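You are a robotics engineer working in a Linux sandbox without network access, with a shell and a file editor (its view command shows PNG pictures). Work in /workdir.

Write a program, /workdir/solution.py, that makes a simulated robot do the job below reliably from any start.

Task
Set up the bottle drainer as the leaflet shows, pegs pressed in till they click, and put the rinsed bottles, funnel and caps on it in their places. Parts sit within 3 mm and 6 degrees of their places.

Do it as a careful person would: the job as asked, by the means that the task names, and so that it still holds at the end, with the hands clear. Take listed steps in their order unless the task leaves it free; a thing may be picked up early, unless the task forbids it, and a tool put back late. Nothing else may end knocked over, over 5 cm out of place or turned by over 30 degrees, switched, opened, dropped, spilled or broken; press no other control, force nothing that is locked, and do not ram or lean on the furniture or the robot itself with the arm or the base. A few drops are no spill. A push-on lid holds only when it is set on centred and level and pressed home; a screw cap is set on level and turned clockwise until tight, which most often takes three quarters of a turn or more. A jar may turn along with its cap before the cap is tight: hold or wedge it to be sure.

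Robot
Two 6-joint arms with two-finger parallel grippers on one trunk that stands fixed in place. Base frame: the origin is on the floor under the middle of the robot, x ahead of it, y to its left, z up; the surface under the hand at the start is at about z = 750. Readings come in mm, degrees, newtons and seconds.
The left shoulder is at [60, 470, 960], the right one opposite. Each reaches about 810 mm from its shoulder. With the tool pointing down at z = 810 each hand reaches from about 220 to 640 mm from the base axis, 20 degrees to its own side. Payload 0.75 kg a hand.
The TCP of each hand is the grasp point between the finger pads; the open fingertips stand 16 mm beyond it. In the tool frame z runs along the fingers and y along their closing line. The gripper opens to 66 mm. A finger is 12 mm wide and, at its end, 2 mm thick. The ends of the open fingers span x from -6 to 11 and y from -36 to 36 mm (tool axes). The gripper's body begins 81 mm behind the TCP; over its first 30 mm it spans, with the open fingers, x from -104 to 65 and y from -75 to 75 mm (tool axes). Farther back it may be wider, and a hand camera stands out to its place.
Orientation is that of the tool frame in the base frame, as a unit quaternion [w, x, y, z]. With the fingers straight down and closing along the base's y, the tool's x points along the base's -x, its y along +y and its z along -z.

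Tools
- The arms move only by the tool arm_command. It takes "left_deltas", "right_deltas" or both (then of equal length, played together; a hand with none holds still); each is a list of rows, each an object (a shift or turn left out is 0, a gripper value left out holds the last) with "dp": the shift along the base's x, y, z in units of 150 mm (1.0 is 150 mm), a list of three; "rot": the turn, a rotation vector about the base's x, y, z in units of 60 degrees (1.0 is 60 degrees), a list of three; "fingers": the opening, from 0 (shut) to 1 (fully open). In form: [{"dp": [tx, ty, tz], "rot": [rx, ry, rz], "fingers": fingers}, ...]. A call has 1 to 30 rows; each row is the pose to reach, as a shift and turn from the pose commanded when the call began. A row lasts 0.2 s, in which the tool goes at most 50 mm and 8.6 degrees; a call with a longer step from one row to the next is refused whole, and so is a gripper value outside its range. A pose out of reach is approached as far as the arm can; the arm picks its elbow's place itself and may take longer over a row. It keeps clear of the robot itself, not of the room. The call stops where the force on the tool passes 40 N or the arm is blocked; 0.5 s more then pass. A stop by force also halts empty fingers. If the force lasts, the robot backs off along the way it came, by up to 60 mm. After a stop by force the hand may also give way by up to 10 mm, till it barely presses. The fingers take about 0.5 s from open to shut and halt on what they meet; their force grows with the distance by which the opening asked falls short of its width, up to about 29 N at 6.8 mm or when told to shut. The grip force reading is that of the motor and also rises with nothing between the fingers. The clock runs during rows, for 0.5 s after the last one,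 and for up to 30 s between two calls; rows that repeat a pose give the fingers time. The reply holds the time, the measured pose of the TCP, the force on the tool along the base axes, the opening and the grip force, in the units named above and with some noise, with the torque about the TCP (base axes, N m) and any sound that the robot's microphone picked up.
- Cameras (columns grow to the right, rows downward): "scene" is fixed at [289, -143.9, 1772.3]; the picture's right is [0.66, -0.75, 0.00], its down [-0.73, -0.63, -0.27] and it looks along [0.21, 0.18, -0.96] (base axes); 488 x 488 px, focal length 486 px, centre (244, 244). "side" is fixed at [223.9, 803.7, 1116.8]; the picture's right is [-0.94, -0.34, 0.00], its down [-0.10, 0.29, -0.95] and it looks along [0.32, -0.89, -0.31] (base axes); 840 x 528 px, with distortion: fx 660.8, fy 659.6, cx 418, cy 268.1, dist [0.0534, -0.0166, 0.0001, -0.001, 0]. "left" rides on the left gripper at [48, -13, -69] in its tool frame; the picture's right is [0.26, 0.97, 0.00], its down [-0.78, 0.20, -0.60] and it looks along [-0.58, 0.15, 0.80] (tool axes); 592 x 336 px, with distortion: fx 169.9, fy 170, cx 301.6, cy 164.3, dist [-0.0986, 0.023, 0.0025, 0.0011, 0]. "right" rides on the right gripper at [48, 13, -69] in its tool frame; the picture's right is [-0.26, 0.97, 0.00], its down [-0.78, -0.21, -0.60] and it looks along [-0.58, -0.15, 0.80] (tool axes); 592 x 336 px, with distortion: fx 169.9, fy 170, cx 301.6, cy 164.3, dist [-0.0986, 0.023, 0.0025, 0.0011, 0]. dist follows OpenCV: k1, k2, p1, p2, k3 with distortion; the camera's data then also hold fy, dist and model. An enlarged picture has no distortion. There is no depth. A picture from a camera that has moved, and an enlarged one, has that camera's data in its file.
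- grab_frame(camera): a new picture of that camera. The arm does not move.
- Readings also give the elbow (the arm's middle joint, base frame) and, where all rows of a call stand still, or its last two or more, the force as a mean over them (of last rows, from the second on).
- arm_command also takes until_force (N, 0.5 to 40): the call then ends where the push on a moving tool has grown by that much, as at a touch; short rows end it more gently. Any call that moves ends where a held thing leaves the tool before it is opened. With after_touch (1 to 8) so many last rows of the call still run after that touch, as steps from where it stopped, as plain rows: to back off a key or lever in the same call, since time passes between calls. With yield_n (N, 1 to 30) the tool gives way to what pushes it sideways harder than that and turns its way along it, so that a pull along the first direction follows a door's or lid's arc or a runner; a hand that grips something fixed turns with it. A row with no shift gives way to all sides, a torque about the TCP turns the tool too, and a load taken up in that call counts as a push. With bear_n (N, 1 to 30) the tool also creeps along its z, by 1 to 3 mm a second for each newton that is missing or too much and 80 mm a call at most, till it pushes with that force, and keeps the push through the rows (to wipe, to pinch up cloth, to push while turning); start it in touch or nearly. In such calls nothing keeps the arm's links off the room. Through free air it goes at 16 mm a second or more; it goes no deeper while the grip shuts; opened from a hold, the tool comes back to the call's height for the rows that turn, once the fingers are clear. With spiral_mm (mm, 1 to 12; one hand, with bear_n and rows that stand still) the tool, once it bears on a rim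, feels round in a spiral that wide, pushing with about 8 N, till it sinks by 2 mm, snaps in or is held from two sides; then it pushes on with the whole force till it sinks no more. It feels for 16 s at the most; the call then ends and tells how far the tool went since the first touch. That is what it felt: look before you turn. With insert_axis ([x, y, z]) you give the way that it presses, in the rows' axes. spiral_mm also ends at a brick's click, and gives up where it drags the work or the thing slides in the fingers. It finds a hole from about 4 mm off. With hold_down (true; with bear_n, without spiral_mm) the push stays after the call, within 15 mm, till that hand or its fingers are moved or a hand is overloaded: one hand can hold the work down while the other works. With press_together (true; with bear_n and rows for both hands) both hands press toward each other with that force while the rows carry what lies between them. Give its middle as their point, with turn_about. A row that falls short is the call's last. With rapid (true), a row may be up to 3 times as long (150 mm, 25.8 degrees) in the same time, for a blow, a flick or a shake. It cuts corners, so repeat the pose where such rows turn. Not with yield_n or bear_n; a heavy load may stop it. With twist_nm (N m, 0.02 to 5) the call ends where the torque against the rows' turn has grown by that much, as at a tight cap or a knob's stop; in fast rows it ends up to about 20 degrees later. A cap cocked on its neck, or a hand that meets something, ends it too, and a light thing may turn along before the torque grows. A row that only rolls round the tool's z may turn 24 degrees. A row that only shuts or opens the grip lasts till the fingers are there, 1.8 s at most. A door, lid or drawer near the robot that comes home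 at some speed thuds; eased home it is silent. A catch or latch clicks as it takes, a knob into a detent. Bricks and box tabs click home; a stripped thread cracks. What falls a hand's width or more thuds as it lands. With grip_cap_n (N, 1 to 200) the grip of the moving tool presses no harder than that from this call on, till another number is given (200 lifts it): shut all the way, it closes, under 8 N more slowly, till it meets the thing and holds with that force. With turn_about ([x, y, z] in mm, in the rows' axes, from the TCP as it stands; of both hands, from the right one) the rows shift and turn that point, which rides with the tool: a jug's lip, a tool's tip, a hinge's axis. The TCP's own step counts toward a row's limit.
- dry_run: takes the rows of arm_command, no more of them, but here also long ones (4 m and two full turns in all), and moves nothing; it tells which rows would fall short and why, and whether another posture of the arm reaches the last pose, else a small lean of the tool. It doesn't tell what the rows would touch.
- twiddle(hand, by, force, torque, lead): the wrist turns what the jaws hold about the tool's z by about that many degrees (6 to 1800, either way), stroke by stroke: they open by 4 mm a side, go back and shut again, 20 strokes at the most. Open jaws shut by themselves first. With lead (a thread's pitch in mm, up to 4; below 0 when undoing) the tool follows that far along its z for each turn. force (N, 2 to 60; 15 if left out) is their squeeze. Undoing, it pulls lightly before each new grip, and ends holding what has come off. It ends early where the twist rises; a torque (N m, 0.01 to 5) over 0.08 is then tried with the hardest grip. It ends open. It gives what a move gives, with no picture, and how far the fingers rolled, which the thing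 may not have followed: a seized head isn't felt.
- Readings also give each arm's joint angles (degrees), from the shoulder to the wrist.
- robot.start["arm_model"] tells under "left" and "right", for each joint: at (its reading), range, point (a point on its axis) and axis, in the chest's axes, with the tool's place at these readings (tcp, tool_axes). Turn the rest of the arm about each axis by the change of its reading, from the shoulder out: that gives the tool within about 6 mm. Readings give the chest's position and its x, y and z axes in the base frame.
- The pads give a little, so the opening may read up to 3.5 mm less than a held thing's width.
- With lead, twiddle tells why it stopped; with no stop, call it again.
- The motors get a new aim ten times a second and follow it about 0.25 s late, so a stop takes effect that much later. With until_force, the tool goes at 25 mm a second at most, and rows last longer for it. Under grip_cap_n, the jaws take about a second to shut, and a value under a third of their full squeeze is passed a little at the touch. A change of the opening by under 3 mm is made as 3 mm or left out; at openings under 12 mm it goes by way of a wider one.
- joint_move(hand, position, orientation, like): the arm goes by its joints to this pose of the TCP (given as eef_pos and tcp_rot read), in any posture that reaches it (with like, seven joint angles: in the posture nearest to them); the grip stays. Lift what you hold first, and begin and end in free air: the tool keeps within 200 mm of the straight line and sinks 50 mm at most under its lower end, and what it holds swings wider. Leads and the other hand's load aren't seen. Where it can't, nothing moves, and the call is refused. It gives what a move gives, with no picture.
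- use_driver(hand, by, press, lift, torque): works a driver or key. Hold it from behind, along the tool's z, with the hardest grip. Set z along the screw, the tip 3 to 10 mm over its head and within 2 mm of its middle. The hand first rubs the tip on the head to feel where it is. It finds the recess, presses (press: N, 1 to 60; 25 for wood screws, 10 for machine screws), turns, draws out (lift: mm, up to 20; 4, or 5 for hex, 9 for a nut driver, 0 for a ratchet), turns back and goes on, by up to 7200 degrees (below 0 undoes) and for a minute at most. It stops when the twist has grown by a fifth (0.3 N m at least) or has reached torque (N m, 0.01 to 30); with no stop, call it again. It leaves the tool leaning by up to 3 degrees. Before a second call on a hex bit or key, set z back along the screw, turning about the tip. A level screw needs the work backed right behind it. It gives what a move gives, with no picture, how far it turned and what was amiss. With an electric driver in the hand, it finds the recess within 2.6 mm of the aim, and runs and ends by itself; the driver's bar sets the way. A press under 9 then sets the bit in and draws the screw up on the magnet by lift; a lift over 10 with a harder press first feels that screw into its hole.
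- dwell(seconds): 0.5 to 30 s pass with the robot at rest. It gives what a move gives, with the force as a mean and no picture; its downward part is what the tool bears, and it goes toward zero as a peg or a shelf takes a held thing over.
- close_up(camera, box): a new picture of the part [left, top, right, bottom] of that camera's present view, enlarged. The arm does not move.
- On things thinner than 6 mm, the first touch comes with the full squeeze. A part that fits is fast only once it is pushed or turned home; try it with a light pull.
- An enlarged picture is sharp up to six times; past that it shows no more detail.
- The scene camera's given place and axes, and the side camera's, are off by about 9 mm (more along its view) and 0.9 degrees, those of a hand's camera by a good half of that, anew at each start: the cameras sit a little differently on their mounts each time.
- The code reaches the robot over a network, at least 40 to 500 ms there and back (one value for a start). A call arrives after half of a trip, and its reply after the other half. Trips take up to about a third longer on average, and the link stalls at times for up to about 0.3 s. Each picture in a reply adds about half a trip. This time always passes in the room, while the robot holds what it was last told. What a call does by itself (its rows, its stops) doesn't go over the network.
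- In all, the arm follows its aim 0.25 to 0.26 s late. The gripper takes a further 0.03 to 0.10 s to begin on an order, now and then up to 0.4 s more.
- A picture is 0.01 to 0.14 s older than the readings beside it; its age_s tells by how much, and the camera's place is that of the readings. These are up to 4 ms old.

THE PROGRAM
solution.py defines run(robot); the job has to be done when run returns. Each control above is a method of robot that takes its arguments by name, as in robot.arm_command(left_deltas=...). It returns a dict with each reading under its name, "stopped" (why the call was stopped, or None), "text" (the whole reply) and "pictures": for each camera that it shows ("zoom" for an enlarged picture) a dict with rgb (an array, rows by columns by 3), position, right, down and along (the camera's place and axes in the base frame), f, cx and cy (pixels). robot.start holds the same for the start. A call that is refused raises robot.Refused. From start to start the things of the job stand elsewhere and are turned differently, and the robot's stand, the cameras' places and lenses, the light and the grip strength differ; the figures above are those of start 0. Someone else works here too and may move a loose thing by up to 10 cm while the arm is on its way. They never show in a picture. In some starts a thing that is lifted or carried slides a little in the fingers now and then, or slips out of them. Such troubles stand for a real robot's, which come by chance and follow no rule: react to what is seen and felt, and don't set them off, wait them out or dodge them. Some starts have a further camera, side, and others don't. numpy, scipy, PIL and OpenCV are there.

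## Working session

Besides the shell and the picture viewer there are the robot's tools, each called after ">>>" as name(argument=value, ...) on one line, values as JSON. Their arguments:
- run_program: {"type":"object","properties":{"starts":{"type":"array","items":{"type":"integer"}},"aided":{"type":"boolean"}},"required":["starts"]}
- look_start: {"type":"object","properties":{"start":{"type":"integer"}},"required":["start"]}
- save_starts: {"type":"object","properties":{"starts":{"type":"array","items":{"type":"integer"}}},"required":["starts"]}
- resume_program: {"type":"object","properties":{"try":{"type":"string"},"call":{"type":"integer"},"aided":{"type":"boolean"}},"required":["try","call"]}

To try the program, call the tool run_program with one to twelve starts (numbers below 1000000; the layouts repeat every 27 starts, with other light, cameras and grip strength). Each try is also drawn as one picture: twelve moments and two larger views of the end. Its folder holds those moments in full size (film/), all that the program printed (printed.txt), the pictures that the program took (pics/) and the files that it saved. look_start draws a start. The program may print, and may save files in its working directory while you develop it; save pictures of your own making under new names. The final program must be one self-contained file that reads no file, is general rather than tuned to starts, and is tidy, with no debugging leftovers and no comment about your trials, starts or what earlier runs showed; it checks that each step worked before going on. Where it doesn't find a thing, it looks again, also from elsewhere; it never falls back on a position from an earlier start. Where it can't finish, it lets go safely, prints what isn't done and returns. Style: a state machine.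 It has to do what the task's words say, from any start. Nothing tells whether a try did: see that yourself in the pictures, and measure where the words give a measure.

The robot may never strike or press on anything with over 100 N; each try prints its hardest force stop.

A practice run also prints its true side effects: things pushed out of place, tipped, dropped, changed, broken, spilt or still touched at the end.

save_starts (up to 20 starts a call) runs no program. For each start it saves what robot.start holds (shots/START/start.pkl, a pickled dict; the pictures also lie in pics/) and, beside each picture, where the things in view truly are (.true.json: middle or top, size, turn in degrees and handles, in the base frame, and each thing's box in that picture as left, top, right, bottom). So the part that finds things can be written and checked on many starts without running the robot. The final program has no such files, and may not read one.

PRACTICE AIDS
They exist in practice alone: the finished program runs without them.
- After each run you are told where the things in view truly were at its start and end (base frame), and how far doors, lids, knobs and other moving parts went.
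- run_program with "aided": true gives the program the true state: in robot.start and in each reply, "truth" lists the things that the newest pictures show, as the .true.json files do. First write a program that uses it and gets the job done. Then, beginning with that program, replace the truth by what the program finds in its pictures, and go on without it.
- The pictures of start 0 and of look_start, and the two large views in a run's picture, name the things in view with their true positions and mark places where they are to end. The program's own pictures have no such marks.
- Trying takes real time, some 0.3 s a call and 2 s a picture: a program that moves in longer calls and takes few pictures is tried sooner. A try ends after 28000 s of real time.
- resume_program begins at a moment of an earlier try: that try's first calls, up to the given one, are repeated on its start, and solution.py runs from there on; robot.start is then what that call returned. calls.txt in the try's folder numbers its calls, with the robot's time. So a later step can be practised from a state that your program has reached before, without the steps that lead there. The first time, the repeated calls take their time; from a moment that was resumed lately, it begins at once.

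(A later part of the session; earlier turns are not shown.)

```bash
    """The state machine. Each state is a method that returns the next one."""

    def __init__(self, robot):
        self.arms = self.right, self.left = Arm(robot, 'right'), Arm(robot, 'left')
        self.room = Room(leaflet())
        self.eyes = Eyes(robot, self.arms, self.room)
        self.thing = self.move = self.deck = None
        self.calibrated, self.troubles, self.reviews = False, 0, 0

    # ---- what the states have in common

    def other(self, arm):
        return self.left if arm is self.right else self.right

    def parking(self, arm):
        return arm.joints(shift(250, 590 * arm.side, 1090) @ aimed(0, 0))

    def way_to(self, arm, q, opening=None, ahead=()):
        """Waypoints to a posture; an idle hand makes room for it and for the postures ahead."""
        other = self.other(arm)
        if not np.isfinite(q).all():
            raise Trouble(f'the {arm.name} arm cannot reach there')
        path, spare = route(self.room, arm, q, other, opening)
        near = min(gap_between(arm.balls(posture), other.balls()) for posture in (q, *ahead))
        if (spare < 0 or near < 30) and not other.held and np.abs(other.q - self.parking(other)).max() > 5:
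            other.follow(route(self.room, other, self.parking(other), arm)[0] + [self.parking(other)])
            path, spare = route(self.room, arm, q, other, opening)
        if spare < -20:
            raise Trouble(f'there is no free way for the {arm.name} arm')
        arm.trim = np.zeros(6)
        return path

    def travel(self, arm, q, opening=None):
        if np.abs(q - arm.q).max() > 4:
            arm.follow(self.way_to(arm, q, opening) + [q], opening)

    def approach(self, arm, tool, goal, opening=None):
        """Travels to a pose and comes to rest there, ready to go on toward a goal."""
        path = self.way_to(arm, arm.joints(tool), opening, arm.joints(between(tool, goal, 2)))
        onward = at(goal) - at(tool)
        arm.settle(tool, 15 * onward / norm(onward), rounds=1, path=path, opening=opening)

    def station(self, worker, ways, points):
        """Puts the idle hand's camera where it sees some points from the side, clear of the working hand."""
        watcher = self.other(worker)
        for q in outposts(self.room, watcher, worker, ways, points)[:8]:
            if np.abs(q - watcher.q).max() < 4:
                return
            path, spare = route(self.room, watcher, q, worker, OPEN)
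            if spare >= 0:
                return watcher.follow(path + [q] * 3, OPEN)
        watcher.follow(route(self.room, watcher, self.parking(watcher), worker)[0] + [self.parking(watcher)])

    def grasp(self, move, guess, giver=None):
        """Looks at the thing from close by and closes the fingers on it."""
        arm, thing, eyes = move.arm, self.thing, self.eyes
        tool = guess @ move.grip
        self.approach(arm, tool @ shift(0, 0, -STANDOFF * (2 if giver else 1)), tool, roomy(thing.shape))
        if giver:
            arm.steer(tool @ shift(0, 0, -STANDOFF), 10)
        views = [eyes.look(hand.name, around(thing.shape, guess, 12)) for hand in (arm, giver) if hand]
        if giver:
            fit = eyes.fit(views, thing, guess, np.add(IN_HAND, 1), giver.tool())
        else:
            fit = eyes.fit(views, thing, guess, RESTING)
            fit = fit if fit.support > .6 else eyes.fit(views, thing, guess, LEANING, reach=9)
        if fit.support < .5:
            raise Trouble(f'the {thing.name} is not where it was')
        tool = fit.pose @ move.grip
        arm.settle(tool @ shift(0, 0, -30), 15 * tool[:3, Z], within=1.5, rounds=2)
        arm.steer(tool)
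        arm.fingers(0)
        if not arm.holds(thing.shape):
            raise Trouble(f'the fingers did not close on the {thing.name}')
        arm.held, arm.grip = thing, inv(arm.tool()) @ fit.pose
        arm.grip[Y, 3] -= at(arm.grip @ shift(0, 0, at(move.grip @ shift(1.5, 0, 6))[Z]))[Y]

    def release(self, arm, distance=STANDOFF):
        arm.fingers(loose(arm.held.shape), rows=2)
        arm.held = None
        arm.glide(-distance * arm.tool()[:3, Z])

    def measure(self):
        """Finds where the deck is and how the thing sits in the fingers."""
        arm, thing = self.move.arm, self.thing
        if not arm.holds(thing.shape):
            raise Trouble(f'the {thing.name} has left the fingers')
        self.deck, fit = self.eyes.compare(arm, self.other(arm), thing, arm.tool() @ arm.grip, IN_HAND, arm.tool())
        if fit.support < .4:
            raise Trouble(f'the {thing.name} is not to be made out in the fingers')
        slide = norm(carry(fit.pose, thing.shape.corners) - carry(arm.tool() @ arm.grip, thing.shape.corners)).max()
        arm.grip = inv(arm.tool()) @ fit.pose
        return slide

    def over_place(self, height):
        """The tool's pose with the held thing at some height over its place."""
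        place, grip = self.deck @ self.thing.place, inv(self.move.arm.grip)
        turns = self.thing.shape.turns
        turn = turns[np.argmin(norm(untwist(turns @ grip @ inv(self.move.grip))[:, 3:]))]
        return shift(0, 0, height) @ place @ turn @ grip

    def offset(self):
        """Where the held thing is, from its place."""
        arm = self.move.arm
        return at(inv(self.deck @ self.thing.place) @ arm.tool() @ arm.grip)

    # ---- the states

    def start(self):
        for arm in self.arms:
            arm.rest_at(arm.q - [0, 12, 0, 0, 0, 0])
            arm.follow([self.parking(arm) - [0, 12, 0, 0, 0, 0], self.parking(arm)], OPEN)
        return self.survey

    def survey(self):
        """Finds the drainer, the trays and the parts in the scene camera's pictures."""
        if self.room.deck is not None:
            for arm in self.arms:
                self.travel(arm, self.parking(arm))
        self.eyes.find_drainer()
        self.eyes.find_parts()
        return self.choose if self.calibrated else self.calibrate

    def calibrate(self):
        """Each hand's camera looks at the deck from several postures, which shows its arm's errors."""
        eyes, room, sightings, deck = self.eyes, self.room, [], self.room.deck
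        for arm in self.arms:
            q, _ = lookouts(room, arm, at(deck), (230, 290, 360), 42)
            count = 0
            for posture in telling_postures(arm, q, deck, 6):
                arm.follow(self.way_to(arm, posture) + [posture] * 3, OPEN)
                doubt = 18 if count > 1 else 45
                view = eyes.look(arm.name, around(DRAINER, deck, doubt))
                fit = eyes.search_deck(view, at(deck), (doubt + 10,) * 2, yaw(deck) + np.arange(-8, 9, 4),
                                       [20, 20, 15, 4, 4, 5])
                if fit.support > .6:
                    doubts = inv(fit.information) + np.diag([.3, .3, .3, .05, .05, .05]) ** 2
                    sightings.append((arm, arm.q, inv(view.pose) @ fit.pose, np.linalg.cholesky(inv(doubts)).T))
                    deck, misses = fit_errors(self.arms, sightings, deck)
                    count += 1
            if count < 4 or (misses > 4).sum() > 1:
                raise Trouble(f'the {arm.name} camera did not see the drainer well')
            if arm is self.right:
                self.travel(arm, self.parking(arm))
        correction = deck @ inv(room.deck)
        eyes.scene = correction @ eyes.scene
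        room.move(correction)
        self.calibrated = True
        return self.draw_near if room.deck[X, 3] > 550 else self.choose

    def draw_near(self):
        """Pulls a drainer that stands at the end of the arms' reach a little nearer, by its front wall."""
        arm, room = self.right, self.room
        tilts, rolls = grid([15, 22, 30, 38, 45], [0, 180]).T
        tools = shift(np.outer(8.5 * np.sin(np.radians(tilts)) - 5.5, [0, 0, 1])) @ aimed(90, tilts, rolls)
        tools = room.deck @ shift(-93, 0, 0) @ tools @ shift(-1.5, 0, -16)
        tool = tools[np.argmin(strain(arm.joints(shift(0, 0, LIFT) @ tools)) + tilts / 100)]
        self.approach(arm, shift(0, 0, LIFT) @ tool, tool, 26)
        arm.settle(shift(0, 0, LIFT) @ tool, DOWN, within=1.2)
        arm.steer(tool)
        arm.fingers(0)
        arm.glide(-44 * room.deck[:3, X], pace=4)
        arm.ease()
        arm.fingers(26)
        arm.glide([0, 0, LIFT])
        return self.survey

    def choose(self):
        """Goes on with the first part of the leaflet that is not in its place."""
        for arm in self.arms:
            if arm.held:
                self.thing, self.move = arm.held, Move(0, arm, inv(arm.grip))
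                return self.align if arm.held.tries < MOST_TRIES else self.put_back
        due = [thing for thing in self.room.things if not thing.done and thing.tries < MOST_TRIES
               and (thing.base is None or thing.base.done)]
        self.thing = due[0] if due else None
        if self.thing is None:
            return self.review
        if self.thing.seat is None:
            self.room.allot(self.thing)
        return self.fetch

    def fetch(self):
        thing, room = self.thing, self.room
        if room.pose(thing) is None:
            raise Trouble(f'the {thing.name} is not to be seen')
        self.move, passing = room.fetching(self.arms, thing)
        arm, lift = self.move.arm, LIFT if thing.seat is None else hover_height(thing) + 8
        self.grasp(self.move, room.pose(thing))
        thing.home, thing.pose, thing.seat, thing.slot = arm.tool() @ arm.grip, None, None, None
        arm.glide([0, 0, lift])
        if not passing:
            return self.align
        return self.relay if thing.shape is FUNNEL else self.hand_over

    def hand_over(self):
        """One hand gives the thing to the other in the air."""
        thing, giver = self.thing, self.move.arm
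        first = Move(0, giver, inv(giver.grip))
        finals = self.room.final_grips(self.other(giver), thing)
        pose, second = self.room.meeting(thing, first, second_grips(thing.shape, first, finals)[:6] if finals else [])
        q = giver.joints(pose @ first.grip)
        giver.follow(self.way_to(giver, q) + [q] * 3)
        self.grasp(second, giver.tool() @ giver.grip, giver)
        self.move = second
        self.release(giver, 2 * STANDOFF)
        return self.align

    def relay(self):
        """One hand leaves the thing on the table for the other."""
        arm = self.move.arm
        self.put_down(self.room.relay(self.thing, Move(0, arm, inv(arm.grip)),
                                      self.room.final_grips(self.other(arm), self.thing)))
        return self.fetch

    def put_down(self, tool):
        arm = self.move.arm
        self.approach(arm, shift(0, 0, LIFT) @ tool, tool)
        arm.settle(shift(0, 0, LIFT) @ tool, DOWN, within=1.2)
        arm.steer(tool)
        self.thing.pose = arm.tool() @ arm.grip
        self.release(arm)

    def put_back(self):
        """Returns a thing that cannot be set to where it came from."""
        arm, thing = self.move.arm, self.thing
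        move = self.room.takes(arm, thing, inv(arm.grip)[None], thing.home)[0]
        self.put_down(thing.home @ move.grip)
        return self.choose

    def align(self):
        """Brings the held thing to rest straight over its place."""
        arm, thing, room = self.move.arm, self.thing, self.room
        self.move, self.deck, hover = room.sets(arm, thing, inv(arm.grip)[None])[0], room.deck, hover_height(thing)
        if not np.isfinite(self.move.cost):
            return self.relay if thing.shape is FUNNEL else self.hand_over
        ways = np.array([self.over_place(height) for height in (hover + 12, hover / 2, 0)])
        self.approach(arm, ways[0], ways[-1])
        self.station(arm, ways, carry(room.deck @ thing.place, np.outer([hover - 10, hover + 10, hover + 30], [0, 0, 1])))
        self.measure()
        for _ in range(4):
            arm.settle(self.over_place(hover), DOWN, within=.7)
            if self.measure() < 2.5 and norm(self.offset()[:2]) < 1.3:
                return self.press if thing.shape.kind in ('peg', 'rail') else self.lower
        raise Trouble(f'the {thing.name} does not come to rest over its place')

    def press(self):
        """Presses a peg or the rail home, till it is heard to snap in."""
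        arm, thing = self.move.arm, self.thing
        arm.sounds, point = '', at(self.deck @ thing.place)
        aims = arm.aim + arm.line(arm.tool(), self.over_place(4), 3) - arm.q
        arm.push(np.r_[aims, aims[[-1] * 3]], point, [0] * len(aims) + [2, 4, 4])
        entered = self.offset()[Z] < (9.5 if thing.shape.kind == 'peg' else 5.5)
        for forces in ([6, 8, 10, 12, 12], [14, 16, 16], [18, 20, 22, 22]) if entered else ():
            if 'snap' not in arm.sounds:
                arm.push(aims[-1], point, forces)
        arm.ease()
        if 'snap' not in arm.sounds:
            arm.glide([0, 0, LIFT])
            raise Trouble(f'the {thing.name} did not snap in')
        thing.seat, thing.done = thing.place, True
        self.release(arm)
        return self.choose

    def lower(self):
        """Lets a bottle, the funnel or a cap down onto its peg or stud."""
        arm, thing, end = self.move.arm, self.thing, self.move.drop + .5
        for height in (hover_height(thing) - 35, end + 40, end + 10, end + 4, end):
            if end <= height < self.offset()[Z] - 2:
                arm.steer(self.over_place(height))
        if self.offset()[Z] > end + 6:
            arm.glide([0, 0, hover_height(thing) + 10 - self.offset()[Z]])
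            raise Trouble(f'the {thing.name} did not go down into its place')
        thing.seat = thing.place @ level(inv(self.deck @ thing.place) @ arm.tool() @ arm.grip, 0)
        self.release(arm)
        return self.check

    def check(self):
        """Looks at how the thing sits, now that it is let go."""
        arm, thing = self.move.arm, self.thing
        deck, fit = self.eyes.compare(arm, self.other(arm), thing, self.room.pose(thing), SEATED)
        if fit.support < .3:
            thing.seat = None
            raise Trouble(f'the {thing.name} is not in its place')
        thing.seat = inv(deck) @ fit.pose
        thing.done = all(np.less(thing.miss(), (3, 5)))
        thing.tries += not thing.done
        return self.choose

    def review(self):
        return self.finish

    def recover(self):
        """After a step that failed: frees the hands, then looks at everything anew."""
        self.troubles += 1
        if self.thing:
            self.thing.tries += 1
        for arm in self.arms:
            if arm.held and not arm.holds(arm.held.shape):
                arm.held = None
            if not arm.held and arm.opening < OPEN - 3:
                arm.fingers(min(OPEN, arm.opening + 16))
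                arm.glide(-STANDOFF * arm.tool()[:3, Z])
        return self.survey if self.troubles < MOST_TROUBLES else self.finish

    def finish(self):
        for arm in self.arms:
            self.travel(arm, self.parking(arm))
        undone = [thing.name for thing in self.room.things if not thing.done]
        print('Not done: ' + ', '.join(undone) if undone else 'The drainer is set up and loaded.')


def run(robot):
    job = Job(robot)
    state = job.start
    while state:
        try:
            state = state()
        except (Trouble, robot.Refused) as trouble:
            print(f'{state.__name__}: {trouble}')
            state = job.recover if job.troubles < MOST_TROUBLES + 3 else None
EOF
python - <<'EOF'
p='/workdir/src/e_plan.py'; s=open(p).read()
s=s.replace("def calibrate(arms, sightings, deck):","def fit_errors(arms, sightings, deck):")
s=s.replace('''def telling_postures(''','''def outposts(room, watcher, worker, ways, points):
    """Postures from which an idle hand sees some points from the side, clear of the working hand; the best first."""
    target = (at(room.deck) + points.mean(0)) / 2
    q, sight = lookouts(room, watcher, target, (300, 370, 440), 24)
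    toward = target - at(watcher.camera())
    if 250 < norm(toward) < 480 and toward @ watcher.tool()[:3, :3] @ LINE_OF_SIGHT > .97 * norm(toward):
        q, sight = np.r_[[watcher.q], q], np.r_[[toward / norm(toward)], sight]
    postures = worker.joints(ways)
    hand, lenses = worker.balls(postures, load=False)[:, ::2], at(watcher.camera(q))
    lines = points[:, None] + np.linspace(.08, .6, 14)[:, None] * (lenses[:, None] - points)[:, :, None]
    lines = np.concatenate([lines, np.zeros(lines.shape[:-1] + (1,))], -1)
    blocked = np.minimum(clearances(room.solids(), lines).min(-1), gap_between(lines, hand[0])) < 3
    own, far = points.mean(0) - at(worker.camera(postures[0])), np.abs(q - watcher.q).max(1)
    cost = (strain(q) + 4 * blocked.mean(1) + 2.5 * (sight @ own / norm(own)) ** 2 + 6 * (sight[:, Z] + .6) ** 2
            + norm(lenses - target) / 200 + np.minimum(far, 8 + far / 10) / 10)
    q = q[np.argsort(cost)[:200]]
    return q[gap_between(watcher.balls(q, OPEN)[:, ::2], np.r_[hand.reshape(-1, 4), worker.balls()]) > 45]


def telling_postures(''')
s=s.replace("sight = attitudes[:, :3, :3] @ [-.15, 0, .989]","sight = attitudes[:, :3, :3] @ LINE_OF_SIGHT")
s=s.replace("SPOUT_DROPS = ","LINE_OF_SIGHT = np.array([-.15, 0, .989])      # of a hand's camera past the fingers, in the tool frame\nSPOUT_DROPS = ")
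s=s.replace('''    def takes(self''','''    def allot(self, thing):
        """Gives a place the one of the like loose parts that stands most in the open."""
        alike = [other for other in self.things
                 if other.shape is thing.shape and other.colour == thing.colour and other.seat is None]
        found = [other for other in alike if other.pose is not None]
        if found:
            best = max(found, key=lambda other: other.pose[Y, 3] if thing.shape is CAP else other.slot or -999)
            for key in ('pose', 'slot'):
                vars(thing)[key], vars(best)[key] = vars(best)[key], vars(thing)[key]

    def takes(self''',1)
open(p,'w').write(s)
p='/workdir/src/c_vision.py'; s=open(p).read()
s=s.replace('''    def hide_balls(''','''    def masked(self, cover, margin):
        view = copy.copy(self)
        view.hidden = self.hidden | cv2.dilate(cover, np.ones((margin, margin)))
        return view

    def hide_balls(''')
s=s.replace('''def outline(''','''def around(shape, pose, margin):
    """Points that enclose a thing."""
    box = grid(*np.transpose([shape.corners.min(0), shape.corners.max(0)]))
    return (carry(pose, box)[:, None] + margin * np.r_[np.eye(3), -np.eye(3)]).reshape(-1, 3)


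def outline(''')
open(p,'w').write(s)
p='/workdir/src/b_shapes.py'; s=open(p).read()
s=s.replace("self.pose = self.seat = self.slot = None","self.pose = self.seat = self.home = self.slot = None")
s=s.replace('''    rail = Thing('cap rail\'''','''    for k, thing in enumerate(back + front):
        thing.slot = 100.0 - 40 * k
    rail = Thing('cap rail\'''')
s=s.replace('''"""A part of the job. place is where it belongs on the deck, seat where it was put, pose where it lies."""''','''"""A part of the job.

    place is where it belongs on the deck, on top of base, and seat where it was put there. While it is loose,
    pose is where it lies, and slot a peg's spot along the holder. home is where it was last taken from.
    """''')
open(p,'w').write(s)
p='/workdir/src/b_shapes.py'; s=open(p).read()
s=s.replace("[low + 5], [5])","[low + 5], [5])")
open(p,'w').write(s)

p='/workdir/dev/hooks.py'; s=open(p).read()
s=s[:s.index("def state_of(j):")]+'''def state_of(j):
    mv=j.move and (j.move.cost,j.move.arm.name,j.move.grip,j.move.drop)
    return dict(arms={a.name:{k:getattr(a,k) for k in('errors','mount','aim','way','trim','grip')}|{'held':a.held and a.held.name} for a in j.arms},
      deck=j.room.deck,centre=j.room.centre,solids={k:[(s.pose,s.half,s.radius) for s in getattr(j.room,k)] for k in('furniture','trays')},
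      things={t.name:(t.pose,t.seat,t.home,t.slot,t.done,t.tries) for t in j.room.things},scene=j.eyes.scene,white=dict(j.eyes.white),thing=j.thing and j.thing.name,move=mv,
      extra={k:v for k,v in vars(j).items() if isinstance(v,(np.ndarray,float,int))})
def restore(j,st):
    for a in j.arms:
        d=dict(st['arms'][a.name]); h=d.pop('held'); vars(a).update(d); a.held=h and thing(h)
    j.room.deck=st['deck']; j.room.centre=st['centre']; j.eyes.scene=st['scene']; j.eyes.white=st['white']; vars(j).update(st['extra'])
    for k,v in st['solids'].items(): setattr(j.room,k,[Solid(*s) for s in v])
    for t in j.room.things: t.pose,t.seat,t.home,t.slot,t.done,t.tries=st['things'][t.name]
    j.thing=st['thing'] and thing(st['thing']); m=st['move']; j.move=m and Move(m[0],getattr(j,m[1]),m[2],m[3])
STATES={}
def mark(name):
    STATES[G.n]=pickle.loads(pickle.dumps(dict(state_of(G.job),state=name)))
def dump(): pickle.dump(dict(views=G.views,fits=G.fits,calls=G.calls,states=STATES),open('log.pkl','wb'))
def thing(name): return [t for t in G.job.room.things if t.name==name][0]
def desc(g):
    z=g[:3,Z]; p=at(g@shift(1.5,0,6)); return 'h%.0f tilt%.0f head%.0f roll%d'%(p[Z],np.degrees(np.arccos(-z[Z])),np.degrees(np.arctan2(z[Y],z[X])),0 if g[Z,X]<=0 else 180)
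def machine(j,stop=None):
    state=getattr(j,G.resume[1]['state']) if G.resume else j.start
    while state:
        name=state.__name__; mark(name)
        if stop and stop(j,name): break
        if name!='choose': say('==',name,j.thing and j.thing.name,j.move and name not in('fetch','survey') and j.move.arm.name+' '+desc(j.move.grip) or '','cpu %.0f'%time.process_time())
        try: state=state()
        except (Trouble,j.left.robot.Refused) as trouble:
            say('TROUBLE',name,j.thing and j.thing.name,trouble); G.summary.append(f'{G.n} {name} {j.thing and j.thing.name}: {trouble}')
            state=j.recover if j.troubles<G.most else None
        if name=='check' and j.thing.seat is not None:
            say('  seat',untwist(inv(j.thing.place)@j.thing.seat),'miss',np.array(j.thing.miss()))
            if not j.thing.done: G.summary.append(f'{G.n} redo {j.thing.name} {np.array(j.thing.miss())}')
        if name=='survey': say('  found',' '.join(t.name+str(carry(t.pose,[t.shape.middle])[0].round().astype(int)) if t.pose is not None else t.name+'?' for t in j.room.things if t.seat is None and t.slot is None))
        if name=='calibrate': say('  errors',j.right.errors,j.left.errors,'deck',at(j.room.deck),yaw(j.room.deck))
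def dev(body):
    def run(robot):
        spy=Spy(robot)
        if G.resume:
            G.n=G.resume[0]; spy.start=dict(spy.dwell(seconds=.5)); spy.start['pictures']={c:spy.grab_frame(camera=c)['pictures'][c] for c in('scene','left','right')}
        G.job=Job(spy)
        if G.resume: restore(G.job,G.resume[1])
        try: body(G.job)
        except Exception: traceback.print_exc(file=__import__('sys').stdout); G.summary.append(traceback.format_exc()[-400:])
        finally:
            dump(); open('trace.txt','w').write('\\n'.join(G.lines)+'\\n')
            print('SUMMARY done %d/18;'%sum(t.done for t in G.job.room.things),' | '.join(G.summary)[:1500])
    return run
_measure=Job.measure
def measure(j):
    r=_measure(j); a=j.move.arm; say('  measure slide %.1f'%r,'offset',j.offset(),'turn',change(j.over_place(0),a.tool())[3:]); return r
Job.measure=measure
_steer=Arm.steer
def steer(s,tool,*a,**k): _steer(s,tool,*a,**k); say('    steer',s.name,'err',change(tool,s.tool()))
Arm.steer=steer
_push=Arm.push
def push(s,aims,point,forces): _push(s,aims,point,forces); say('    push',forces[-1],'offset',G.job.offset(),'F',s.reply[s.name+'_ft_force'])
Arm.push=push
_fingers=Arm.fingers
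def fingers(s,opening,*a,**k):
    _fingers(s,opening,*a,**k)
    if opening==0: say('    gripped',s.name,s.opening,'N',s.reply[s.name+'_finger_force'])
Arm.fingers=fingers
'''
s=s.replace("truth={}; resume=None","truth={}; resume=None; lines=[]; summary=[]; most=8; loud=False")
s=s.replace("def say(*a): print('[%d %.0f]'%(G.n,G.t),*a,flush=True)","""def say(*a):
    G.lines.append('[%d %.0f] '%(G.n,G.t)+' '.join(map(str,a)))
    if G.loud or os.environ.get('LOUD'): print(G.lines[-1],flush=True)""")
s=s.replace("if extra: say(","if any(extra): say(")
s=s.replace("ok=_send(s,path,opening,**k)","_send(s,path,opening,**k)").replace("    return ok\n","")
open(p,'w').write(s)
EOF
echo "run=dev(machine)" > dev/all.py
cd dev; sed -i "s/text='heard: a click'/text='heard: snap'/; s/if deep>30 and/if deep>14 and/" sim.py; python build.py hooks.py all.py; (LOUD=1 timeout 550 python sim.py 13 > /tmp/sim13.txt 2>&1; grep -v "fit#\|settle\|steer" /tmp/sim13.txt | head -150)
```

```text
1655 lines
[0 0] == start None  cpu 1
[4 13] == survey None  cpu 1
[8 13]   found cap rail[ 360 -291  777] funnel[452 222 787] green bottle[448 295 772] pink bottle[451 370 772] purple bottle[291 227 770] orange bottle[293 302 770] yellow bottle[297 377 770] cap 1[ 295 -340  763] cap 2[ 294 -244  763] cap 3[ 294 -292  763] cap 4[ 295 -388  763] cap 5[ 294 -196  763]
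[8 13] == calibrate None  cpu 5
[37 84]   errors [-0.35 -0.25 -1.06  2.02 -0.29  2.45  2.11  6.68  6.01  0.13  0.18  0.19 -0.08 -0.93  0.19] [ 1.02 -1.84  0.58  0.08  1.62  0.71  6.59  0.19 -1.81  0.24  0.06 -0.01  0.08  0.93  0.27] deck [426.31  -8.84 770.5 ] -3.0438461095136518
[37 84] == fetch left long peg  cpu 12
SIM grasp left long peg [ 0.95 -1.73 47.99]
[44 106]     gripped right 7.5 N 0
[45 107] == align left long peg right h49 tilt52 head-30 roll0 cpu 13
[49 116]   measure slide 1.2 offset [-1.1   0.66 29.8 ] turn [-0.05  0.18  0.08]
[52 119]   measure slide 0.1 offset [-0.01  0.05 18.87] turn [-0.03 -0.05 -0.03]
[52 119] == press left long peg right h48 tilt52 head30 roll0 cpu 13
[53 122]     push 4 offset [-0.48  0.22 -0.  ] F [0, 0, 0]
SIM click left long peg [-0.25  0.21  0.01]
[54 124]   reply: heard: snap
[54 124]     push 12 offset [-0.52  0.48 -0.19] F [0, 0, 0]
SIM set left long peg [-0.25  0.21  0.01] yaw 60.1 tilt 0.1
[57 129] == fetch middle long peg  cpu 14
SIM grasp middle long peg [ 1.45 -0.49 48.32]
[63 142]     gripped right 7.5 N 0
[64 144] == align middle long peg right h49 tilt45 head-30 roll0 cpu 15
[69 156]   measure slide 0.6 offset [-0.4  -0.42 29.85] turn [-0.38  0.3   0.02]
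[72 160]   measure slide 0.2 offset [-0.01 -0.06 19.05] turn [-0.02  0.02  0.04]
[72 160] == press middle long peg right h49 tilt45 head90 roll0 cpu 15
[73 163]     push 4 offset [-0.07 -0.19 -0.21] F [0, 0, 0]
SIM click middle long peg [0.09 0.03 0.01]
[74 165]   reply: heard: snap
[74 165]     push 12 offset [0.04 0.04 0.21] F [0, 0, 0]
SIM set middle long peg [0.09 0.03 0.01] yaw 119.9 tilt 0.3
[77 169] == fetch right long peg  cpu 16
SIM grasp right long peg [ 1.03 -1.06 36.45]
[84 188]     gripped right 7.5 N 0
[85 190] == align right long peg right h37 tilt45 head-45 roll0 cpu 17
[89 199]   measure slide 0.3 offset [-0.51 -0.35 29.87] turn [-0.03  0.01  0.03]
[92 203]   measure slide 0.1 offset [-0.02  0.02 18.94] turn [-0.05  0.01 -0.  ]
[92 203] == press right long peg right h37 tilt45 head-0 roll0 cpu 18
[93 206]     push 4 offset [-1.28 -1.12  0.11] F [0, 0, 0]
SIM click right long peg [-1.26 -1.29  0.01]
[94 208]   reply: heard: snap
[94 208]     push 12 offset [-1.48 -1.21 -0.02] F [0, 0, 0]
SIM set right long peg [-1.26 -1.29  0.01] yaw 45.0 tilt 0.5
[97 212] == fetch cap rail  cpu 18
SIM grasp cap rail [-0.9   0.2  26.92]
[103 226]     gripped right 12.5 N 0
[104 228] == align cap rail right h27 tilt15 head0 roll0 cpu 19
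[108 238]   measure slide 0.6 offset [-0.83 -0.27 30.9 ] turn [-0.14  0.43 -0.11]
[111 241]   measure slide 0.1 offset [-0.03 -0.03 19.93] turn [-0.01  0.04 -0.  ]
[111 241] == press cap rail right h27 tilt15 head0 roll0 cpu 20
[112 244]     push 4 offset [-0.75 -1.73  0.01] F [0, 0, 0]
SIM click cap rail [-0.69 -1.84  0.01]
[113 246]   reply: heard: snap
[113 246]     push 12 offset [-0.96 -1.74 -0.03] F [0, 0, 0]
SIM set cap rail [-0.69 -1.84  0.01] yaw 0.0 tilt 0.5
[116 251] == fetch left short peg  cpu 20
SIM grasp left short peg [ 1.16 -0.88 48.39]
[121 261]     gripped right 7.5 N 0
[122 263] == align left short peg right h49 tilt45 head-45 roll0 cpu 21
[125 268]   measure slide 0.7 offset [-0.36 -0.14 29.63] turn [-0.15  0.31 -0.04]
[128 272]   measure slide 0.2 offset [ 0.05  0.02 18.98] turn [-0.05  0.06 -0.07]
[128 272] == press left short peg right h49 tilt45 head30 roll0 cpu 21
[129 275]     push 4 offset [-0.03 -0.01 -0.18] F [0, 0, 0]
SIM click left short peg [-0.02  0.09  0.01]
[130 277]   reply: heard: snap
[130 277]     push 12 offset [-0.15  0.02 -0.08] F [0, 0, 0]
SIM set left short peg [-0.02  0.09  0.01] yaw 75.1 tilt 0.1
[133 281] == fetch middle short peg  cpu 21
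SIM grasp middle short peg [ 0.87 -1.23 36.71]
[139 296]     gripped right 7.5 N 0
[140 298] == align middle short peg right h37 tilt45 head-60 roll0 cpu 22
[144 308]   measure slide 0.5 offset [-0.29  0.02 29.85] turn [ 0.01  0.21 -0.02]
[147 312]   measure slide 0.2 offset [ 0.03 -0.02 18.87] turn [ 0.02  0.05 -0.01]
[147 312] == press middle short peg right h37 tilt45 head-0 roll0 cpu 23
[148 315]     push 4 offset [ 0.05 -0.16  0.04] F [0, 0, 0]
SIM click middle short peg [0.   0.03 0.01]
[149 317]   reply: heard: snap
[149 317]     push 12 offset [0.01 0.08 0.07] F [0, 0, 0]
SIM set middle short peg [0.   0.03 0.01] yaw 60.0 tilt 0.1
[152 321] == fetch right short peg  cpu 23
SIM grasp right short peg [ 0.7  -1.23 36.44]
[158 336]     gripped right 7.5 N 0
[159 338] == align right short peg right h37 tilt45 head-60 roll0 cpu 25
[163 348]   measure slide 0.4 offset [-0.32 -0.04 30.11] turn [0.12 0.2  0.07]
[166 351]   measure slide 0.2 offset [ 0.01 -0.03 18.98] turn [-0.04 -0.01  0.03]
[166 351] == press right short peg right h37 tilt45 head-15 roll0 cpu 25
[167 354]     push 4 offset [-0.94 -0.96 -0.16] F [0, 0, 0]
SIM click right short peg [-0.78 -1.03  0.01]
[168 356]   reply: heard: snap
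[168 356]     push 12 offset [-0.9  -1.06  0.05] F [0, 0, 0]
SIM set right short peg [-0.78 -1.03  0.01] yaw 45.0 tilt 0.4
[171 361] == fetch funnel  cpu 26
SIM grasp funnel [-0.59 -0.5  60.07]
[177 376]     gripped left 16.5 N 0
[178 377] == align funnel left h60 tilt50 head30 roll0 cpu 27
[183 392]   measure slide 0.7 offset [ -0.57   0.36 152.93] turn [ 0.17 -0.   -0.02]
[186 395]   measure slide 0.5 offset [  0.04  -0.12 141.94] turn [-0.    0.14  0.  ]
[186 395] == lower funnel left h60 tilt50 head-0 roll0 cpu 28
SIM set funnel [ 0.    0.21 12.59] yaw -32.6 tilt 0.1
[193 409] == check funnel left h60 tilt50 head-0 roll0 cpu 29
[195 409]   seat [ -0.11   0.27   0.02   0.11   0.13 -30.03] miss [0.3  0.17]
[195 409] == fetch green bottle  cpu 29
SIM grasp green bottle [-0.65 -0.15 76.08]
[200 422]     gripped left 46.5 N 0
[201 423] == hand_over green bottle left h76 tilt90 head180 roll180 cpu 29
SIM grasp green bottle [  1.08   0.11 106.18]
[210 447]     gripped right 46.5 N 0
[212 451] == align green bottle right h107 tilt65 head0 roll0 cpu 31
[216 459]   measure slide 0.1 offset [ -0.22   0.12 139.98] turn [-0.03  0.01  0.01]
[219 462]   measure slide 0.6 offset [ -0.3    0.47 128.76] turn [ 0.24  0.02 -0.05]
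[219 462] == lower green bottle right h106 tilt65 head0 roll0 cpu 31
SIM set green bottle [ 0.4  -0.36  0.98] yaw -1.2 tilt 0.3
[226 476] == check green bottle right h106 tilt65 head0 roll0 cpu 31
[228 476]   seat [-0.01 -0.44 -0.06  0.05  0.12 -3.51] miss [0.62 3.52]
[228 476] == fetch pink bottle  cpu 32
SIM grasp pink bottle [-0.56  0.22 94.93]
[234 494]     gripped left 46.5 N 0
[235 495] == align pink bottle left h95 tilt75 head180 roll0 cpu 32
[241 515]   measure slide 0.6 offset [  0.51   0.86 139.6 ] turn [ 0.04  0.03 -0.69]
[244 518]   measure slide 0.3 offset [ -0.03  -0.09 128.91] turn [ 0.01  0.03 -0.38]
[244 518] == lower pink bottle left h95 tilt75 head-0 roll0 cpu 33
SIM set pink bottle [-0.2  -0.46  1.05] yaw -178.9 tilt 0.1
[251 532] == check pink bottle left h95 tilt75 head-0 roll0 cpu 34
[253 532]   seat [  -0.15   -0.49   -0.29    0.2    -0.01 -179.62] miss [0.71 0.4 ]
[253 532] == fetch purple bottle  cpu 34
SIM grasp purple bottle [-0.39 -0.08 70.96]
[259 548]     gripped left 38.5 N 0
[260 550] == align purple bottle left h71 tilt75 head180 roll180 cpu 35
[265 563]   measure slide 0.5 offset [ -0.05   0.39 104.02] turn [ 0.09  0.2  -0.52]
[268 566]   measure slide 0.3 offset [ 0.02  0.05 92.98] turn [-0.14 -0.06 -0.53]
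[268 566] == lower purple bottle left h71 tilt75 head0 roll180 cpu 36
SIM set purple bottle [-0.35 -0.49  0.66] yaw -179.1 tilt 0.2
[275 579] == check purple bottle left h71 tilt75 head0 roll180 cpu 36
[277 579]   seat [ -0.3   -0.41  -0.15  -0.16   0.01 179.69] miss [0.62 0.32]
[277 579] == fetch orange bottle  cpu 36
SIM grasp orange bottle [-0.27 -0.22 71.08]
[283 594]     gripped left 38.5 N 0
[284 596] == align orange bottle left h71 tilt75 head180 roll180 cpu 37
[288 605]   measure slide 0.6 offset [ -0.03   0.42 104.03] turn [ 0.07  0.26 -1.04]
[291 608]   measure slide 0.4 offset [ 0.05  0.07 92.95] turn [ 0.06 -0.1  -0.94]
[291 608] == lower orange bottle left h71 tilt75 head0 roll180 cpu 38
SIM set orange bottle [0.69 0.57 0.82] yaw -177.9 tilt 0.0
[298 621] == check orange bottle left h71 tilt75 head0 roll180 cpu 38
[300 621]   seat [   0.71    0.53   -0.13    0.13    0.11 -179.68] miss [0.9  0.34]
[300 621] == fetch yellow bottle  cpu 38
SIM grasp yellow bottle [-0.55 -0.14 36.17]
[306 636]     gripped left 38.5 N 0
[307 638] == hand_over yellow bottle left h36 tilt110 head180 roll180 cpu 39
SIM grasp yellow bottle [ 0.69  0.   70.15]
[316 661]     gripped right 38.5 N 0
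[318 665] == align yellow bottle right h71 tilt65 head0 roll0 cpu 40
[322 673]   measure slide 0.9 offset [ -0.8    0.46 104.01] turn [0.32 0.46 0.97]
```

```bash
cd /workdir; tail -3 /tmp/sim13.txt; grep -c COLLISION /tmp/sim13.txt; printf 'runs\nshots\npics\nv\nstart0\n__pycache__\n' > .gitignore; git add -A >/dev/null 2>&1; git -c user.name=me -c user.email=me@x commit -qm "state machine"
```

```text
The drainer is set up and loaded.
SUMMARY done 18/18; 
SIM end: time 874 calls 435 cpu 52; unplaced []
0
bash: git: command not found
```

>>> run_program(starts=[13,7,19], aided=true)

```text
start 13: the program ran to its end; ended at 766 s after 397 calls; force stops 0; side effects: dry green is still touched; picture: runs/016_start13/film.png
truly, at the start (base frame, mm): bottle drainer middle [427.0, -9.0, 762.0], turned -93.0 degrees; cap rail middle [366.0, -294.0, 768.0], turned -90.0 degrees; rinsed pink bottle middle [462.0, 368.0, 771.0], turned -93.0 degrees; rinsed cap middle [300.0, -198.0, 763.0], turned -90.0 degrees; rinsed green bottle middle [458.0, 293.0, 771.0], turned -93.0 degrees; rinsed cap middle [300.0, -246.0, 763.0], turned -90.0 degrees; rinsed orange bottle middle [303.0, 301.0, 769.0], turned -93.0 degrees; rinsed cap middle [300.0, -294.0, 763.0], turned -90.0 degrees; rinsed purple bottle middle [300.0, 226.0, 769.0], turned -93.0 degrees; rinsed cap middle [300.0, -342.0, 763.0], turned -90.0 degrees; rinsed yellow bottle middle [307.0, 376.0, 769.0], turned -93.0 degrees; rinsed cap middle [300.0, -390.0, 763.0], turned -90.0 degrees; small funnel middle [462.0, 219.0, 787.0], turned -93.0 degrees; long peg middle [428.0, -194.0, 830.0], turned -90.0 degrees; long peg middle [428.0, -234.0, 830.0], turned -90.0 degrees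; long peg middle [428.0, -274.0, 830.0], turned -90.0 degrees
truly, at the end (base frame, mm): bottle drainer middle [427.0, -9.0, 762.0], turned -93.0 degrees; cap rail middle [358.0, -297.0, 768.0], turned -92.0 degrees; rinsed pink bottle middle [462.0, 368.0, 771.0], turned -93.0 degrees; rinsed cap middle [294.0, -201.0, 763.0], turned -92.0 degrees; rinsed green bottle middle [271.0, -5.0, 1007.0], turned -56.0 degrees; rinsed cap middle [293.0, -249.0, 763.0], turned -92.0 degrees; rinsed orange bottle middle [303.0, 301.0, 769.0], turned -93.0 degrees; rinsed cap middle [292.0, -297.0, 763.0], turned -92.0 degrees; rinsed purple bottle middle [300.0, 226.0, 769.0], turned -93.0 degrees; rinsed cap middle [290.0, -345.0, 763.0], turned -92.0 degrees; rinsed yellow bottle middle [307.0, 376.0, 769.0], turned -93.0 degrees; rinsed cap middle [289.0, -393.0, 763.0], turned -92.0 degrees; small funnel middle [485.0, -13.0, 803.0], turned -124.0 degrees; long peg middle [488.0, 70.0, 830.0], turned -30.0 degrees; long peg middle [485.0, -11.0, 830.0], turned 29.0 degrees; long peg middle [480.0, -94.0, 830.0], turned -47.0 degrees
SUMMARY done 7/18; 103 press right long peg: the right long peg did not snap in | 152 press cap rail: the cap rail did not snap in | 172 press cap rail: the cap rail did not snap in | 194 press cap rail: the cap rail did not snap in | 215 press cap rail: the cap rail did not snap in | 236 press cap rail: the cap rail did not snap in | 256 press cap rail: the cap rail did not snap in | 379 hand_over green bottle: the fingers did not close on the green bottle | 397 hand_over green bottle: the fingers did not close on the green bottle

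start 7: the program ran to its end; ended at 823 s after 424 calls; force stops 0; side effects: none; picture: runs/016_start7/film.png
truly, at the start (base frame, mm): bottle drainer middle [417.0, 41.0, 762.0], turned -91.0 degrees; cap rail middle [350.0, -253.0, 768.0], turned -91.0 degrees; rinsed pink bottle middle [462.0, 394.0, 771.0], turned -90.0 degrees; rinsed cap middle [285.0, -156.0, 763.0], turned -91.0 degrees; rinsed green bottle middle [462.0, 319.0, 771.0], turned -90.0 degrees; rinsed cap middle [284.0, -204.0, 763.0], turned -91.0 degrees; rinsed orange bottle middle [307.0, 319.0, 769.0], turned -90.0 degrees; rinsed cap middle [284.0, -252.0, 763.0], turned -91.0 degrees; rinsed purple bottle middle [307.0, 244.0, 769.0], turned -90.0 degrees; rinsed cap middle [460.0, -297.0, 759.0], turned 22.0 degrees; rinsed yellow bottle middle [307.0, 394.0, 769.0], turned -90.0 degrees; rinsed cap middle [282.0, -348.0, 763.0], turned -91.0 degrees; small funnel middle [470.0, 246.0, 787.0], turned -90.0 degrees; long peg middle [413.0, -154.0, 830.0], turned -91.0 degrees; long peg middle [413.0, -194.0, 830.0], turned -91.0 degrees; long peg middle [412.0, -234.0, 830.0], turned -91.0 degrees
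truly, at the end (base frame, mm): bottle drainer middle [395.0, 5.0, 762.0], turned -108.0 degrees; cap rail middle [340.0, -265.0, 768.0], turned -94.0 degrees; rinsed pink bottle middle [462.0, 394.0, 771.0], turned -90.0 degrees; rinsed cap middle [279.0, -168.0, 763.0], turned -93.0 degrees; rinsed green bottle middle [396.0, -83.0, 789.0], turned -179.0 degrees; rinsed cap middle [276.0, -216.0, 763.0], turned -93.0 degrees; rinsed orange bottle middle [307.0, 319.0, 769.0], turned -90.0 degrees; rinsed cap middle [274.0, -263.0, 763.0], turned -93.0 degrees; rinsed purple bottle middle [307.0, 244.0, 769.0], turned -90.0 degrees; rinsed cap middle [460.0, -297.0, 759.0], turned 22.0 degrees; rinsed yellow bottle middle [307.0, 394.0, 769.0], turned -90.0 degrees; rinsed cap middle [268.0, -359.0, 763.0], turned -93.0 degrees; small funnel middle [450.0, -11.0, 803.0], turned -18.0 degrees; long peg middle [475.0, 66.0, 830.0], turned -2.0 degrees; long peg middle [450.0, -13.0, 830.0], turned 12.0 degrees; long peg middle [439.0, -108.0, 779.0], turned 0.0 degrees
SUMMARY done 7/18; 119 press cap rail: the cap rail did not snap in | 146 press cap rail: the cap rail did not snap in | 168 press cap rail: the cap rail did not snap in | 190 press cap rail: the cap rail did not snap in | 215 press cap rail: the cap rail did not snap in | 236 press cap rail: the cap rail did not snap in | 371 redo green bottle [5.77 6.39] | 403 check green bottle: the drainer is not where it was | 403 redo green bottle [2.5  0.18] | 415 fetch green bottle: the green bottle is not where it was | 424 fetch green bottle: the green bottle is not where it was

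start 19: the program ran to its end; ended at 1016 s after 550 calls; force stops 0; side effects: dry purple is still touched; picture: runs/016_start19/film.png
truly, at the start (base frame, mm): bottle drainer middle [599.0, -36.0, 762.0], turned -89.0 degrees; cap rail middle [474.0, -344.0, 768.0], turned -93.0 degrees; rinsed pink bottle middle [612.0, 323.0, 771.0], turned -87.0 degrees; rinsed cap middle [412.0, -245.0, 763.0], turned -93.0 degrees; rinsed green bottle middle [616.0, 248.0, 771.0], turned -87.0 degrees; rinsed cap middle [426.0, -297.0, 763.0], turned -101.0 degrees; rinsed orange bottle middle [461.0, 240.0, 769.0], turned -87.0 degrees; rinsed cap middle [408.0, -341.0, 763.0], turned -93.0 degrees; rinsed purple bottle middle [465.0, 165.0, 769.0], turned -87.0 degrees; rinsed cap middle [405.0, -389.0, 763.0], turned -93.0 degrees; rinsed yellow bottle middle [457.0, 315.0, 769.0], turned -87.0 degrees; rinsed cap middle [403.0, -437.0, 763.0], turned -93.0 degrees; small funnel middle [627.0, 175.0, 787.0], turned -87.0 degrees; long peg middle [540.0, -247.0, 830.0], turned -93.0 degrees; long peg middle [538.0, -287.0, 830.0], turned -93.0 degrees; long peg middle [536.0, -327.0, 830.0], turned -93.0 degrees
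truly, at the end (base frame, mm): bottle drainer middle [562.0, -44.0, 762.0], turned -89.0 degrees; cap rail middle [599.0, -248.0, 775.0], turned -96.0 degrees; rinsed pink bottle middle [616.0, 39.0, 844.0], turned 96.0 degrees; rinsed cap middle [411.0, -245.0, 763.0], turned -93.0 degrees; rinsed green bottle middle [618.0, -122.0, 844.0], turned -91.0 degrees; rinsed cap middle [424.0, -297.0, 763.0], turned -102.0 degrees; rinsed orange bottle middle [461.0, 240.0, 769.0], turned -87.0 degrees; rinsed cap middle [406.0, -341.0, 763.0], turned -93.0 degrees; rinsed purple bottle middle [269.0, -1.0, 1023.0], turned -66.0 degrees; rinsed cap middle [404.0, -389.0, 763.0], turned -93.0 degrees; rinsed yellow bottle middle [457.0, 315.0, 769.0], turned -87.0 degrees; rinsed cap middle [401.0, -437.0, 763.0], turned -93.0 degrees; small funnel middle [618.0, -42.0, 803.0], turned 64.0 degrees; long peg middle [618.0, 39.0, 830.0], turned -162.0 degrees; long peg middle [619.0, -42.0, 830.0], turned 16.0 degrees; long peg middle [622.0, -123.0, 830.0], turned 3.0 degrees
SUMMARY done 8/18; 153 press cap rail: the cap rail did not snap in | 175 press cap rail: the cap rail did not snap in | 195 press cap rail: the cap rail did not snap in | 216 press cap rail: the cap rail did not snap in | 236 press cap rail: the cap rail did not snap in | 238 survey cap rail: the right arm was stopped: stopped in row 7 (right hand): the held thing left the tool; the commanded pose is now the measured one | 292 fetch right short peg: the right short peg is not where it was | 369 hand_over green bottle: the green bottle is not where it was | 409 redo green bottle [ 9.94 14.78] | 432 redo green bottle [9.34 6.97] | 455 redo green bottle [9.29 8.67] | 476 redo green bottle [9.46 7.28] |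 497 redo green bottle [9.06 7.44] | 550 hand_over purple bottle: the purple bottle is not where it was
```

```bash
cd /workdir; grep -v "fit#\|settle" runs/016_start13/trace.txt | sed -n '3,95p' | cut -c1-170
```

```text
[8 9]   found cap rail[ 350 -286  776] funnel[450 227 787] green bottle[447 301 771] pink bottle[451 376 771] purple bottle[288 236 770] orange bottle[292 311 770] yellow
[8 9] == calibrate None  cpu 3
[36 76]   errors [ 0.01  0.2  -0.35  1.38 -0.58 -3.54 -0.92 -6.59  0.09 -0.05  0.22  0.05 -0.03  0.45  0.91] [ 0.25  0.3  -0.33  1.42  2.3   2.13 -4.48 -1.18 -5.07  0.54 
[36 76] == fetch left long peg  cpu 8
[41 90]     steer right err [ 0.99  1.09 -0.54 -0.26  0.14 -0.04]
[42 91]     gripped right 8.4 N 33.2
[43 93] == align left long peg right h49 tilt52 head-30 roll0 cpu 8
[47 100]   measure slide 3.5 offset [-1.22  0.44 30.75] turn [-1.52 -1.3   0.53]
[52 108]   measure slide 0.4 offset [ 1.32  0.99 22.11] turn [ 0.32 -0.08 -0.23]
[57 116]   measure slide 0.6 offset [ 1.04 -0.46 17.32] turn [-0.07  0.07  0.08]
[57 116] == press left long peg right h48 tilt52 head30 roll0 cpu 9
[58 118]     push 4 offset [-0.14 -1.01  4.78] F [2.5, 2.1, 8.1]
[59 120]   reply: heard: snap
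[59 120]     push 12 offset [-1.65 -2.52 -0.57] F [2.5, 2.6, 16.6]
[62 124] == fetch middle long peg  cpu 9
[67 138]     steer right err [ 1.42 -0.46 -0.06 -0.   -0.15  0.05]
[68 139]     gripped right 8.4 N 32.6
[69 140] == align middle long peg right h49 tilt45 head-30 roll0 cpu 10
[74 152]   measure slide 1.2 offset [-2.16  1.68 29.02] turn [ 0.06 -0.79 -0.66]
[77 154]   measure slide 0.6 offset [ 0.97 -0.21 20.31] turn [ 0.12 -0.06  0.3 ]
[77 154] == press middle long peg right h48 tilt45 head90 roll0 cpu 10
[78 157]     push 4 offset [0.4  0.04 4.98] F [-7.2, -5.1, 10.1]
[79 159]   reply: heard: snap
[79 159]     push 12 offset [-0.7  -1.24 -0.45] F [-3.9, -2.6, 16.0]
[82 164] == fetch right long peg  cpu 10
[88 180]     steer right err [ 0.19 -0.11  0.21 -0.1  -0.05  0.11]
[89 182]     gripped right 8.2 N 33.1
[90 183] == align right long peg right h37 tilt45 head-45 roll0 cpu 12
[95 195]   measure slide 4.4 offset [-0.98  0.09 26.06] turn [-2.22 -0.5  -0.58]
[100 203]   measure slide 1.3 offset [ 0.64 -0.38 20.11] turn [-0.54  0.25 -0.1 ]
[100 203] == press right long peg right h37 tilt45 head90 roll0 cpu 12
[101 205]     push 4 offset [ 0.71  3.56 11.35] F [-3.5, -2.5, 16.0]
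[103 208] TROUBLE press right long peg the right long peg did not snap in
[103 208] == recover right long peg right h37 tilt45 head90 roll0 cpu 12
[103 208] == survey right long peg  cpu 12
[109 216]   found right long peg? cap rail[ 365 -293  776] funnel[459 224 787] green bottle[455 298 771] pink bottle[458 373 771] purple bottle[297 230 770] orange bottle
[109 216] == align right long peg right h37 tilt48 head-45 roll0 cpu 15
[114 231]   measure slide 3.3 offset [-1.75  1.5  27.01] turn [ 0.14 -0.99  0.48]
[118 236]   measure slide 0.3 offset [ 1.15  1.18 20.26] turn [0.05 0.03 0.09]
[121 239]   measure slide 0.2 offset [ 0.17 -0.14 19.1 ] turn [-0.15 -0.01  0.  ]
[121 239] == press right long peg right h37 tilt48 head0 roll0 cpu 16
[122 242]     push 4 offset [-0.54 -0.02  4.87] F [-2.2, -4.5, 10.0]
[123 243]   reply: heard: snap
[123 243]     push 12 offset [-1.62 -0.51 -0.64] F [2.4, 2.0, 18.3]
[126 247] == fetch cap rail  cpu 16
[131 259]     steer right err [-0.99  0.51  1.03 -0.14 -0.01  0.16]
[132 260]     gripped right 12.8 N 32.9
[133 262] == align cap rail right h27 tilt15 head0 roll0 cpu 16
[137 271]   measure slide 1.9 offset [-1.11  2.5  28.17] turn [ 0.26 -0.38  0.09]
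[142 279]   measure slide 0.1 offset [ 1.65  0.92 22.16] turn [ 0.19 -0.37 -0.39]
[146 284]   measure slide 0.1 offset [ 0.51  0.55 20.  ] turn [ 0.06 -0.16  0.12]
[146 284] == press cap rail right h28 tilt15 head0 roll0 cpu 17
[147 286]     push 4 offset [-0.78 -1.09  0.04] F [-4.4, -8.0, 2.9]
[148 288]     push 12 offset [-0.69 -1.14 -0.07] F [0.5, -0.1, 14.2]
[149 289]     push 16 offset [-0.68 -1.24 -0.08] F [0.3, -1.7, 19.9]
[150 291]     push 22 offset [-0.69 -1.33 -0.17] F [-0.9, -4.3, 24.0]
[152 293] TROUBLE press cap rail the cap rail did not snap in
[152 293] == recover cap rail right h28 tilt15 head0 roll0 cpu 17
[152 293] == survey cap rail  cpu 17
[158 303]   found cap rail? funnel[459 224 787] green bottle[455 298 771] pink bottle[458 373 771] purple bottle[297 230 770] orange bottle[300 305 770] yellow bottle[303
[158 303] == align cap rail right h28 tilt15 head1 roll0 cpu 20
[163 318]   measure slide 0.4 offset [-0.22  0.09 28.01] turn [-0.04 -0.76  0.2 ]
[166 320]   measure slide 0.3 offset [ 0.4   1.11 21.67] turn [ 0.35  0.1  -0.04]
[166 320] == press cap rail right h28 tilt15 head1 roll0 cpu 20
[167 323]     push 4 offset [-0.8  -0.77 -0.21] F [-0.8, -2.0, 4.1]
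[168 325]     push 12 offset [-0.75 -0.87 -0.21] F [1.2, 2.1, 15.6]
[169 326]     push 16 offset [-0.75 -0.92 -0.24] F [1.4, 0.3, 19.4]
[170 327]     push 22 offset [-0.74 -1.   -0.23] F [-0.1, -3.2, 24.2]
[172 330] TROUBLE press cap rail the cap rail did not snap in
[172 330] == recover cap rail right h28 tilt15 head1 roll0 cpu 20
[172 330] == survey cap rail  cpu 20
[178 339]   found cap rail? funnel[459 224 787] green bottle[455 298 771] pink bottle[458 373 771] purple bottle[297 230 770] orange bottle[300 305 770] yellow bottle[303
[178 339] == align cap rail right h28 tilt15 head0 roll0 cpu 22
[183 354]   measure slide 0.3 offset [ 0.06  1.39 28.44] turn [ 0.1  -0.96  0.22]
[188 362]   measure slide 0.1 offset [ 0.37  0.18 21.48] turn [ 0.06 -0.11 -0.24]
[188 362] == press cap rail right h28 tilt15 head0 roll0 cpu 23
[189 364]     push 4 offset [-0.77 -0.57  0.06] F [2.7, 2.3, 6.5]
[190 366]     push 12 offset [-0.62 -0.68 -0.44] F [1.1, 2.1, 16.4]
[191 367]     push 16 offset [-0.79 -0.72 -0.45] F [-1.3, -6.5, 18.6]
[192 368]     push 22 offset [-0.64 -0.86 -0.43] F [-0.5, -2.6, 24.6]
[194 371] TROUBLE press cap rail the cap rail did not snap in
[194 371] == recover cap rail right h28 tilt15 head0 roll0 cpu 23
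[194 371] == survey cap rail  cpu 23
[200 381]   found cap rail? funnel[459 224 787] green bottle[455 298 771] pink bottle[458 373 771] purple bottle[297 230 770] orange bottle[300 305 770] yellow bottle[303
[200 381] == align cap rail right h28 tilt14 head0 roll0 cpu 25
[205 395]   measure slide 0.4 offset [ 0.63  0.74 28.45] turn [ 0.17 -0.68 -0.02]
[209 400]   measure slide 0.1 offset [ 0.18 -0.19 20.83] turn [-0.04  0.43 -0.16]
[209 400] == press cap rail right h28 tilt14 head0 roll0 cpu 26
[210 403]     push 4 offset [ 0.31 -0.59  4.  ] F [0.5, -1.4, 9.5]
[211 404]     push 12 offset [ 0.51 -0.49  3.99] F [0.5, 2.5, 20.7]
[212 406]     push 16 offset [ 0.51 -0.49  3.99] F [1.0, 0.2, 24.4]
[213 407]     push 22 offset [ 0.55 -0.6   3.99] F [1.3, 4.6, 31.3]
[215 409] TROUBLE press cap rail the cap rail did not snap in
```

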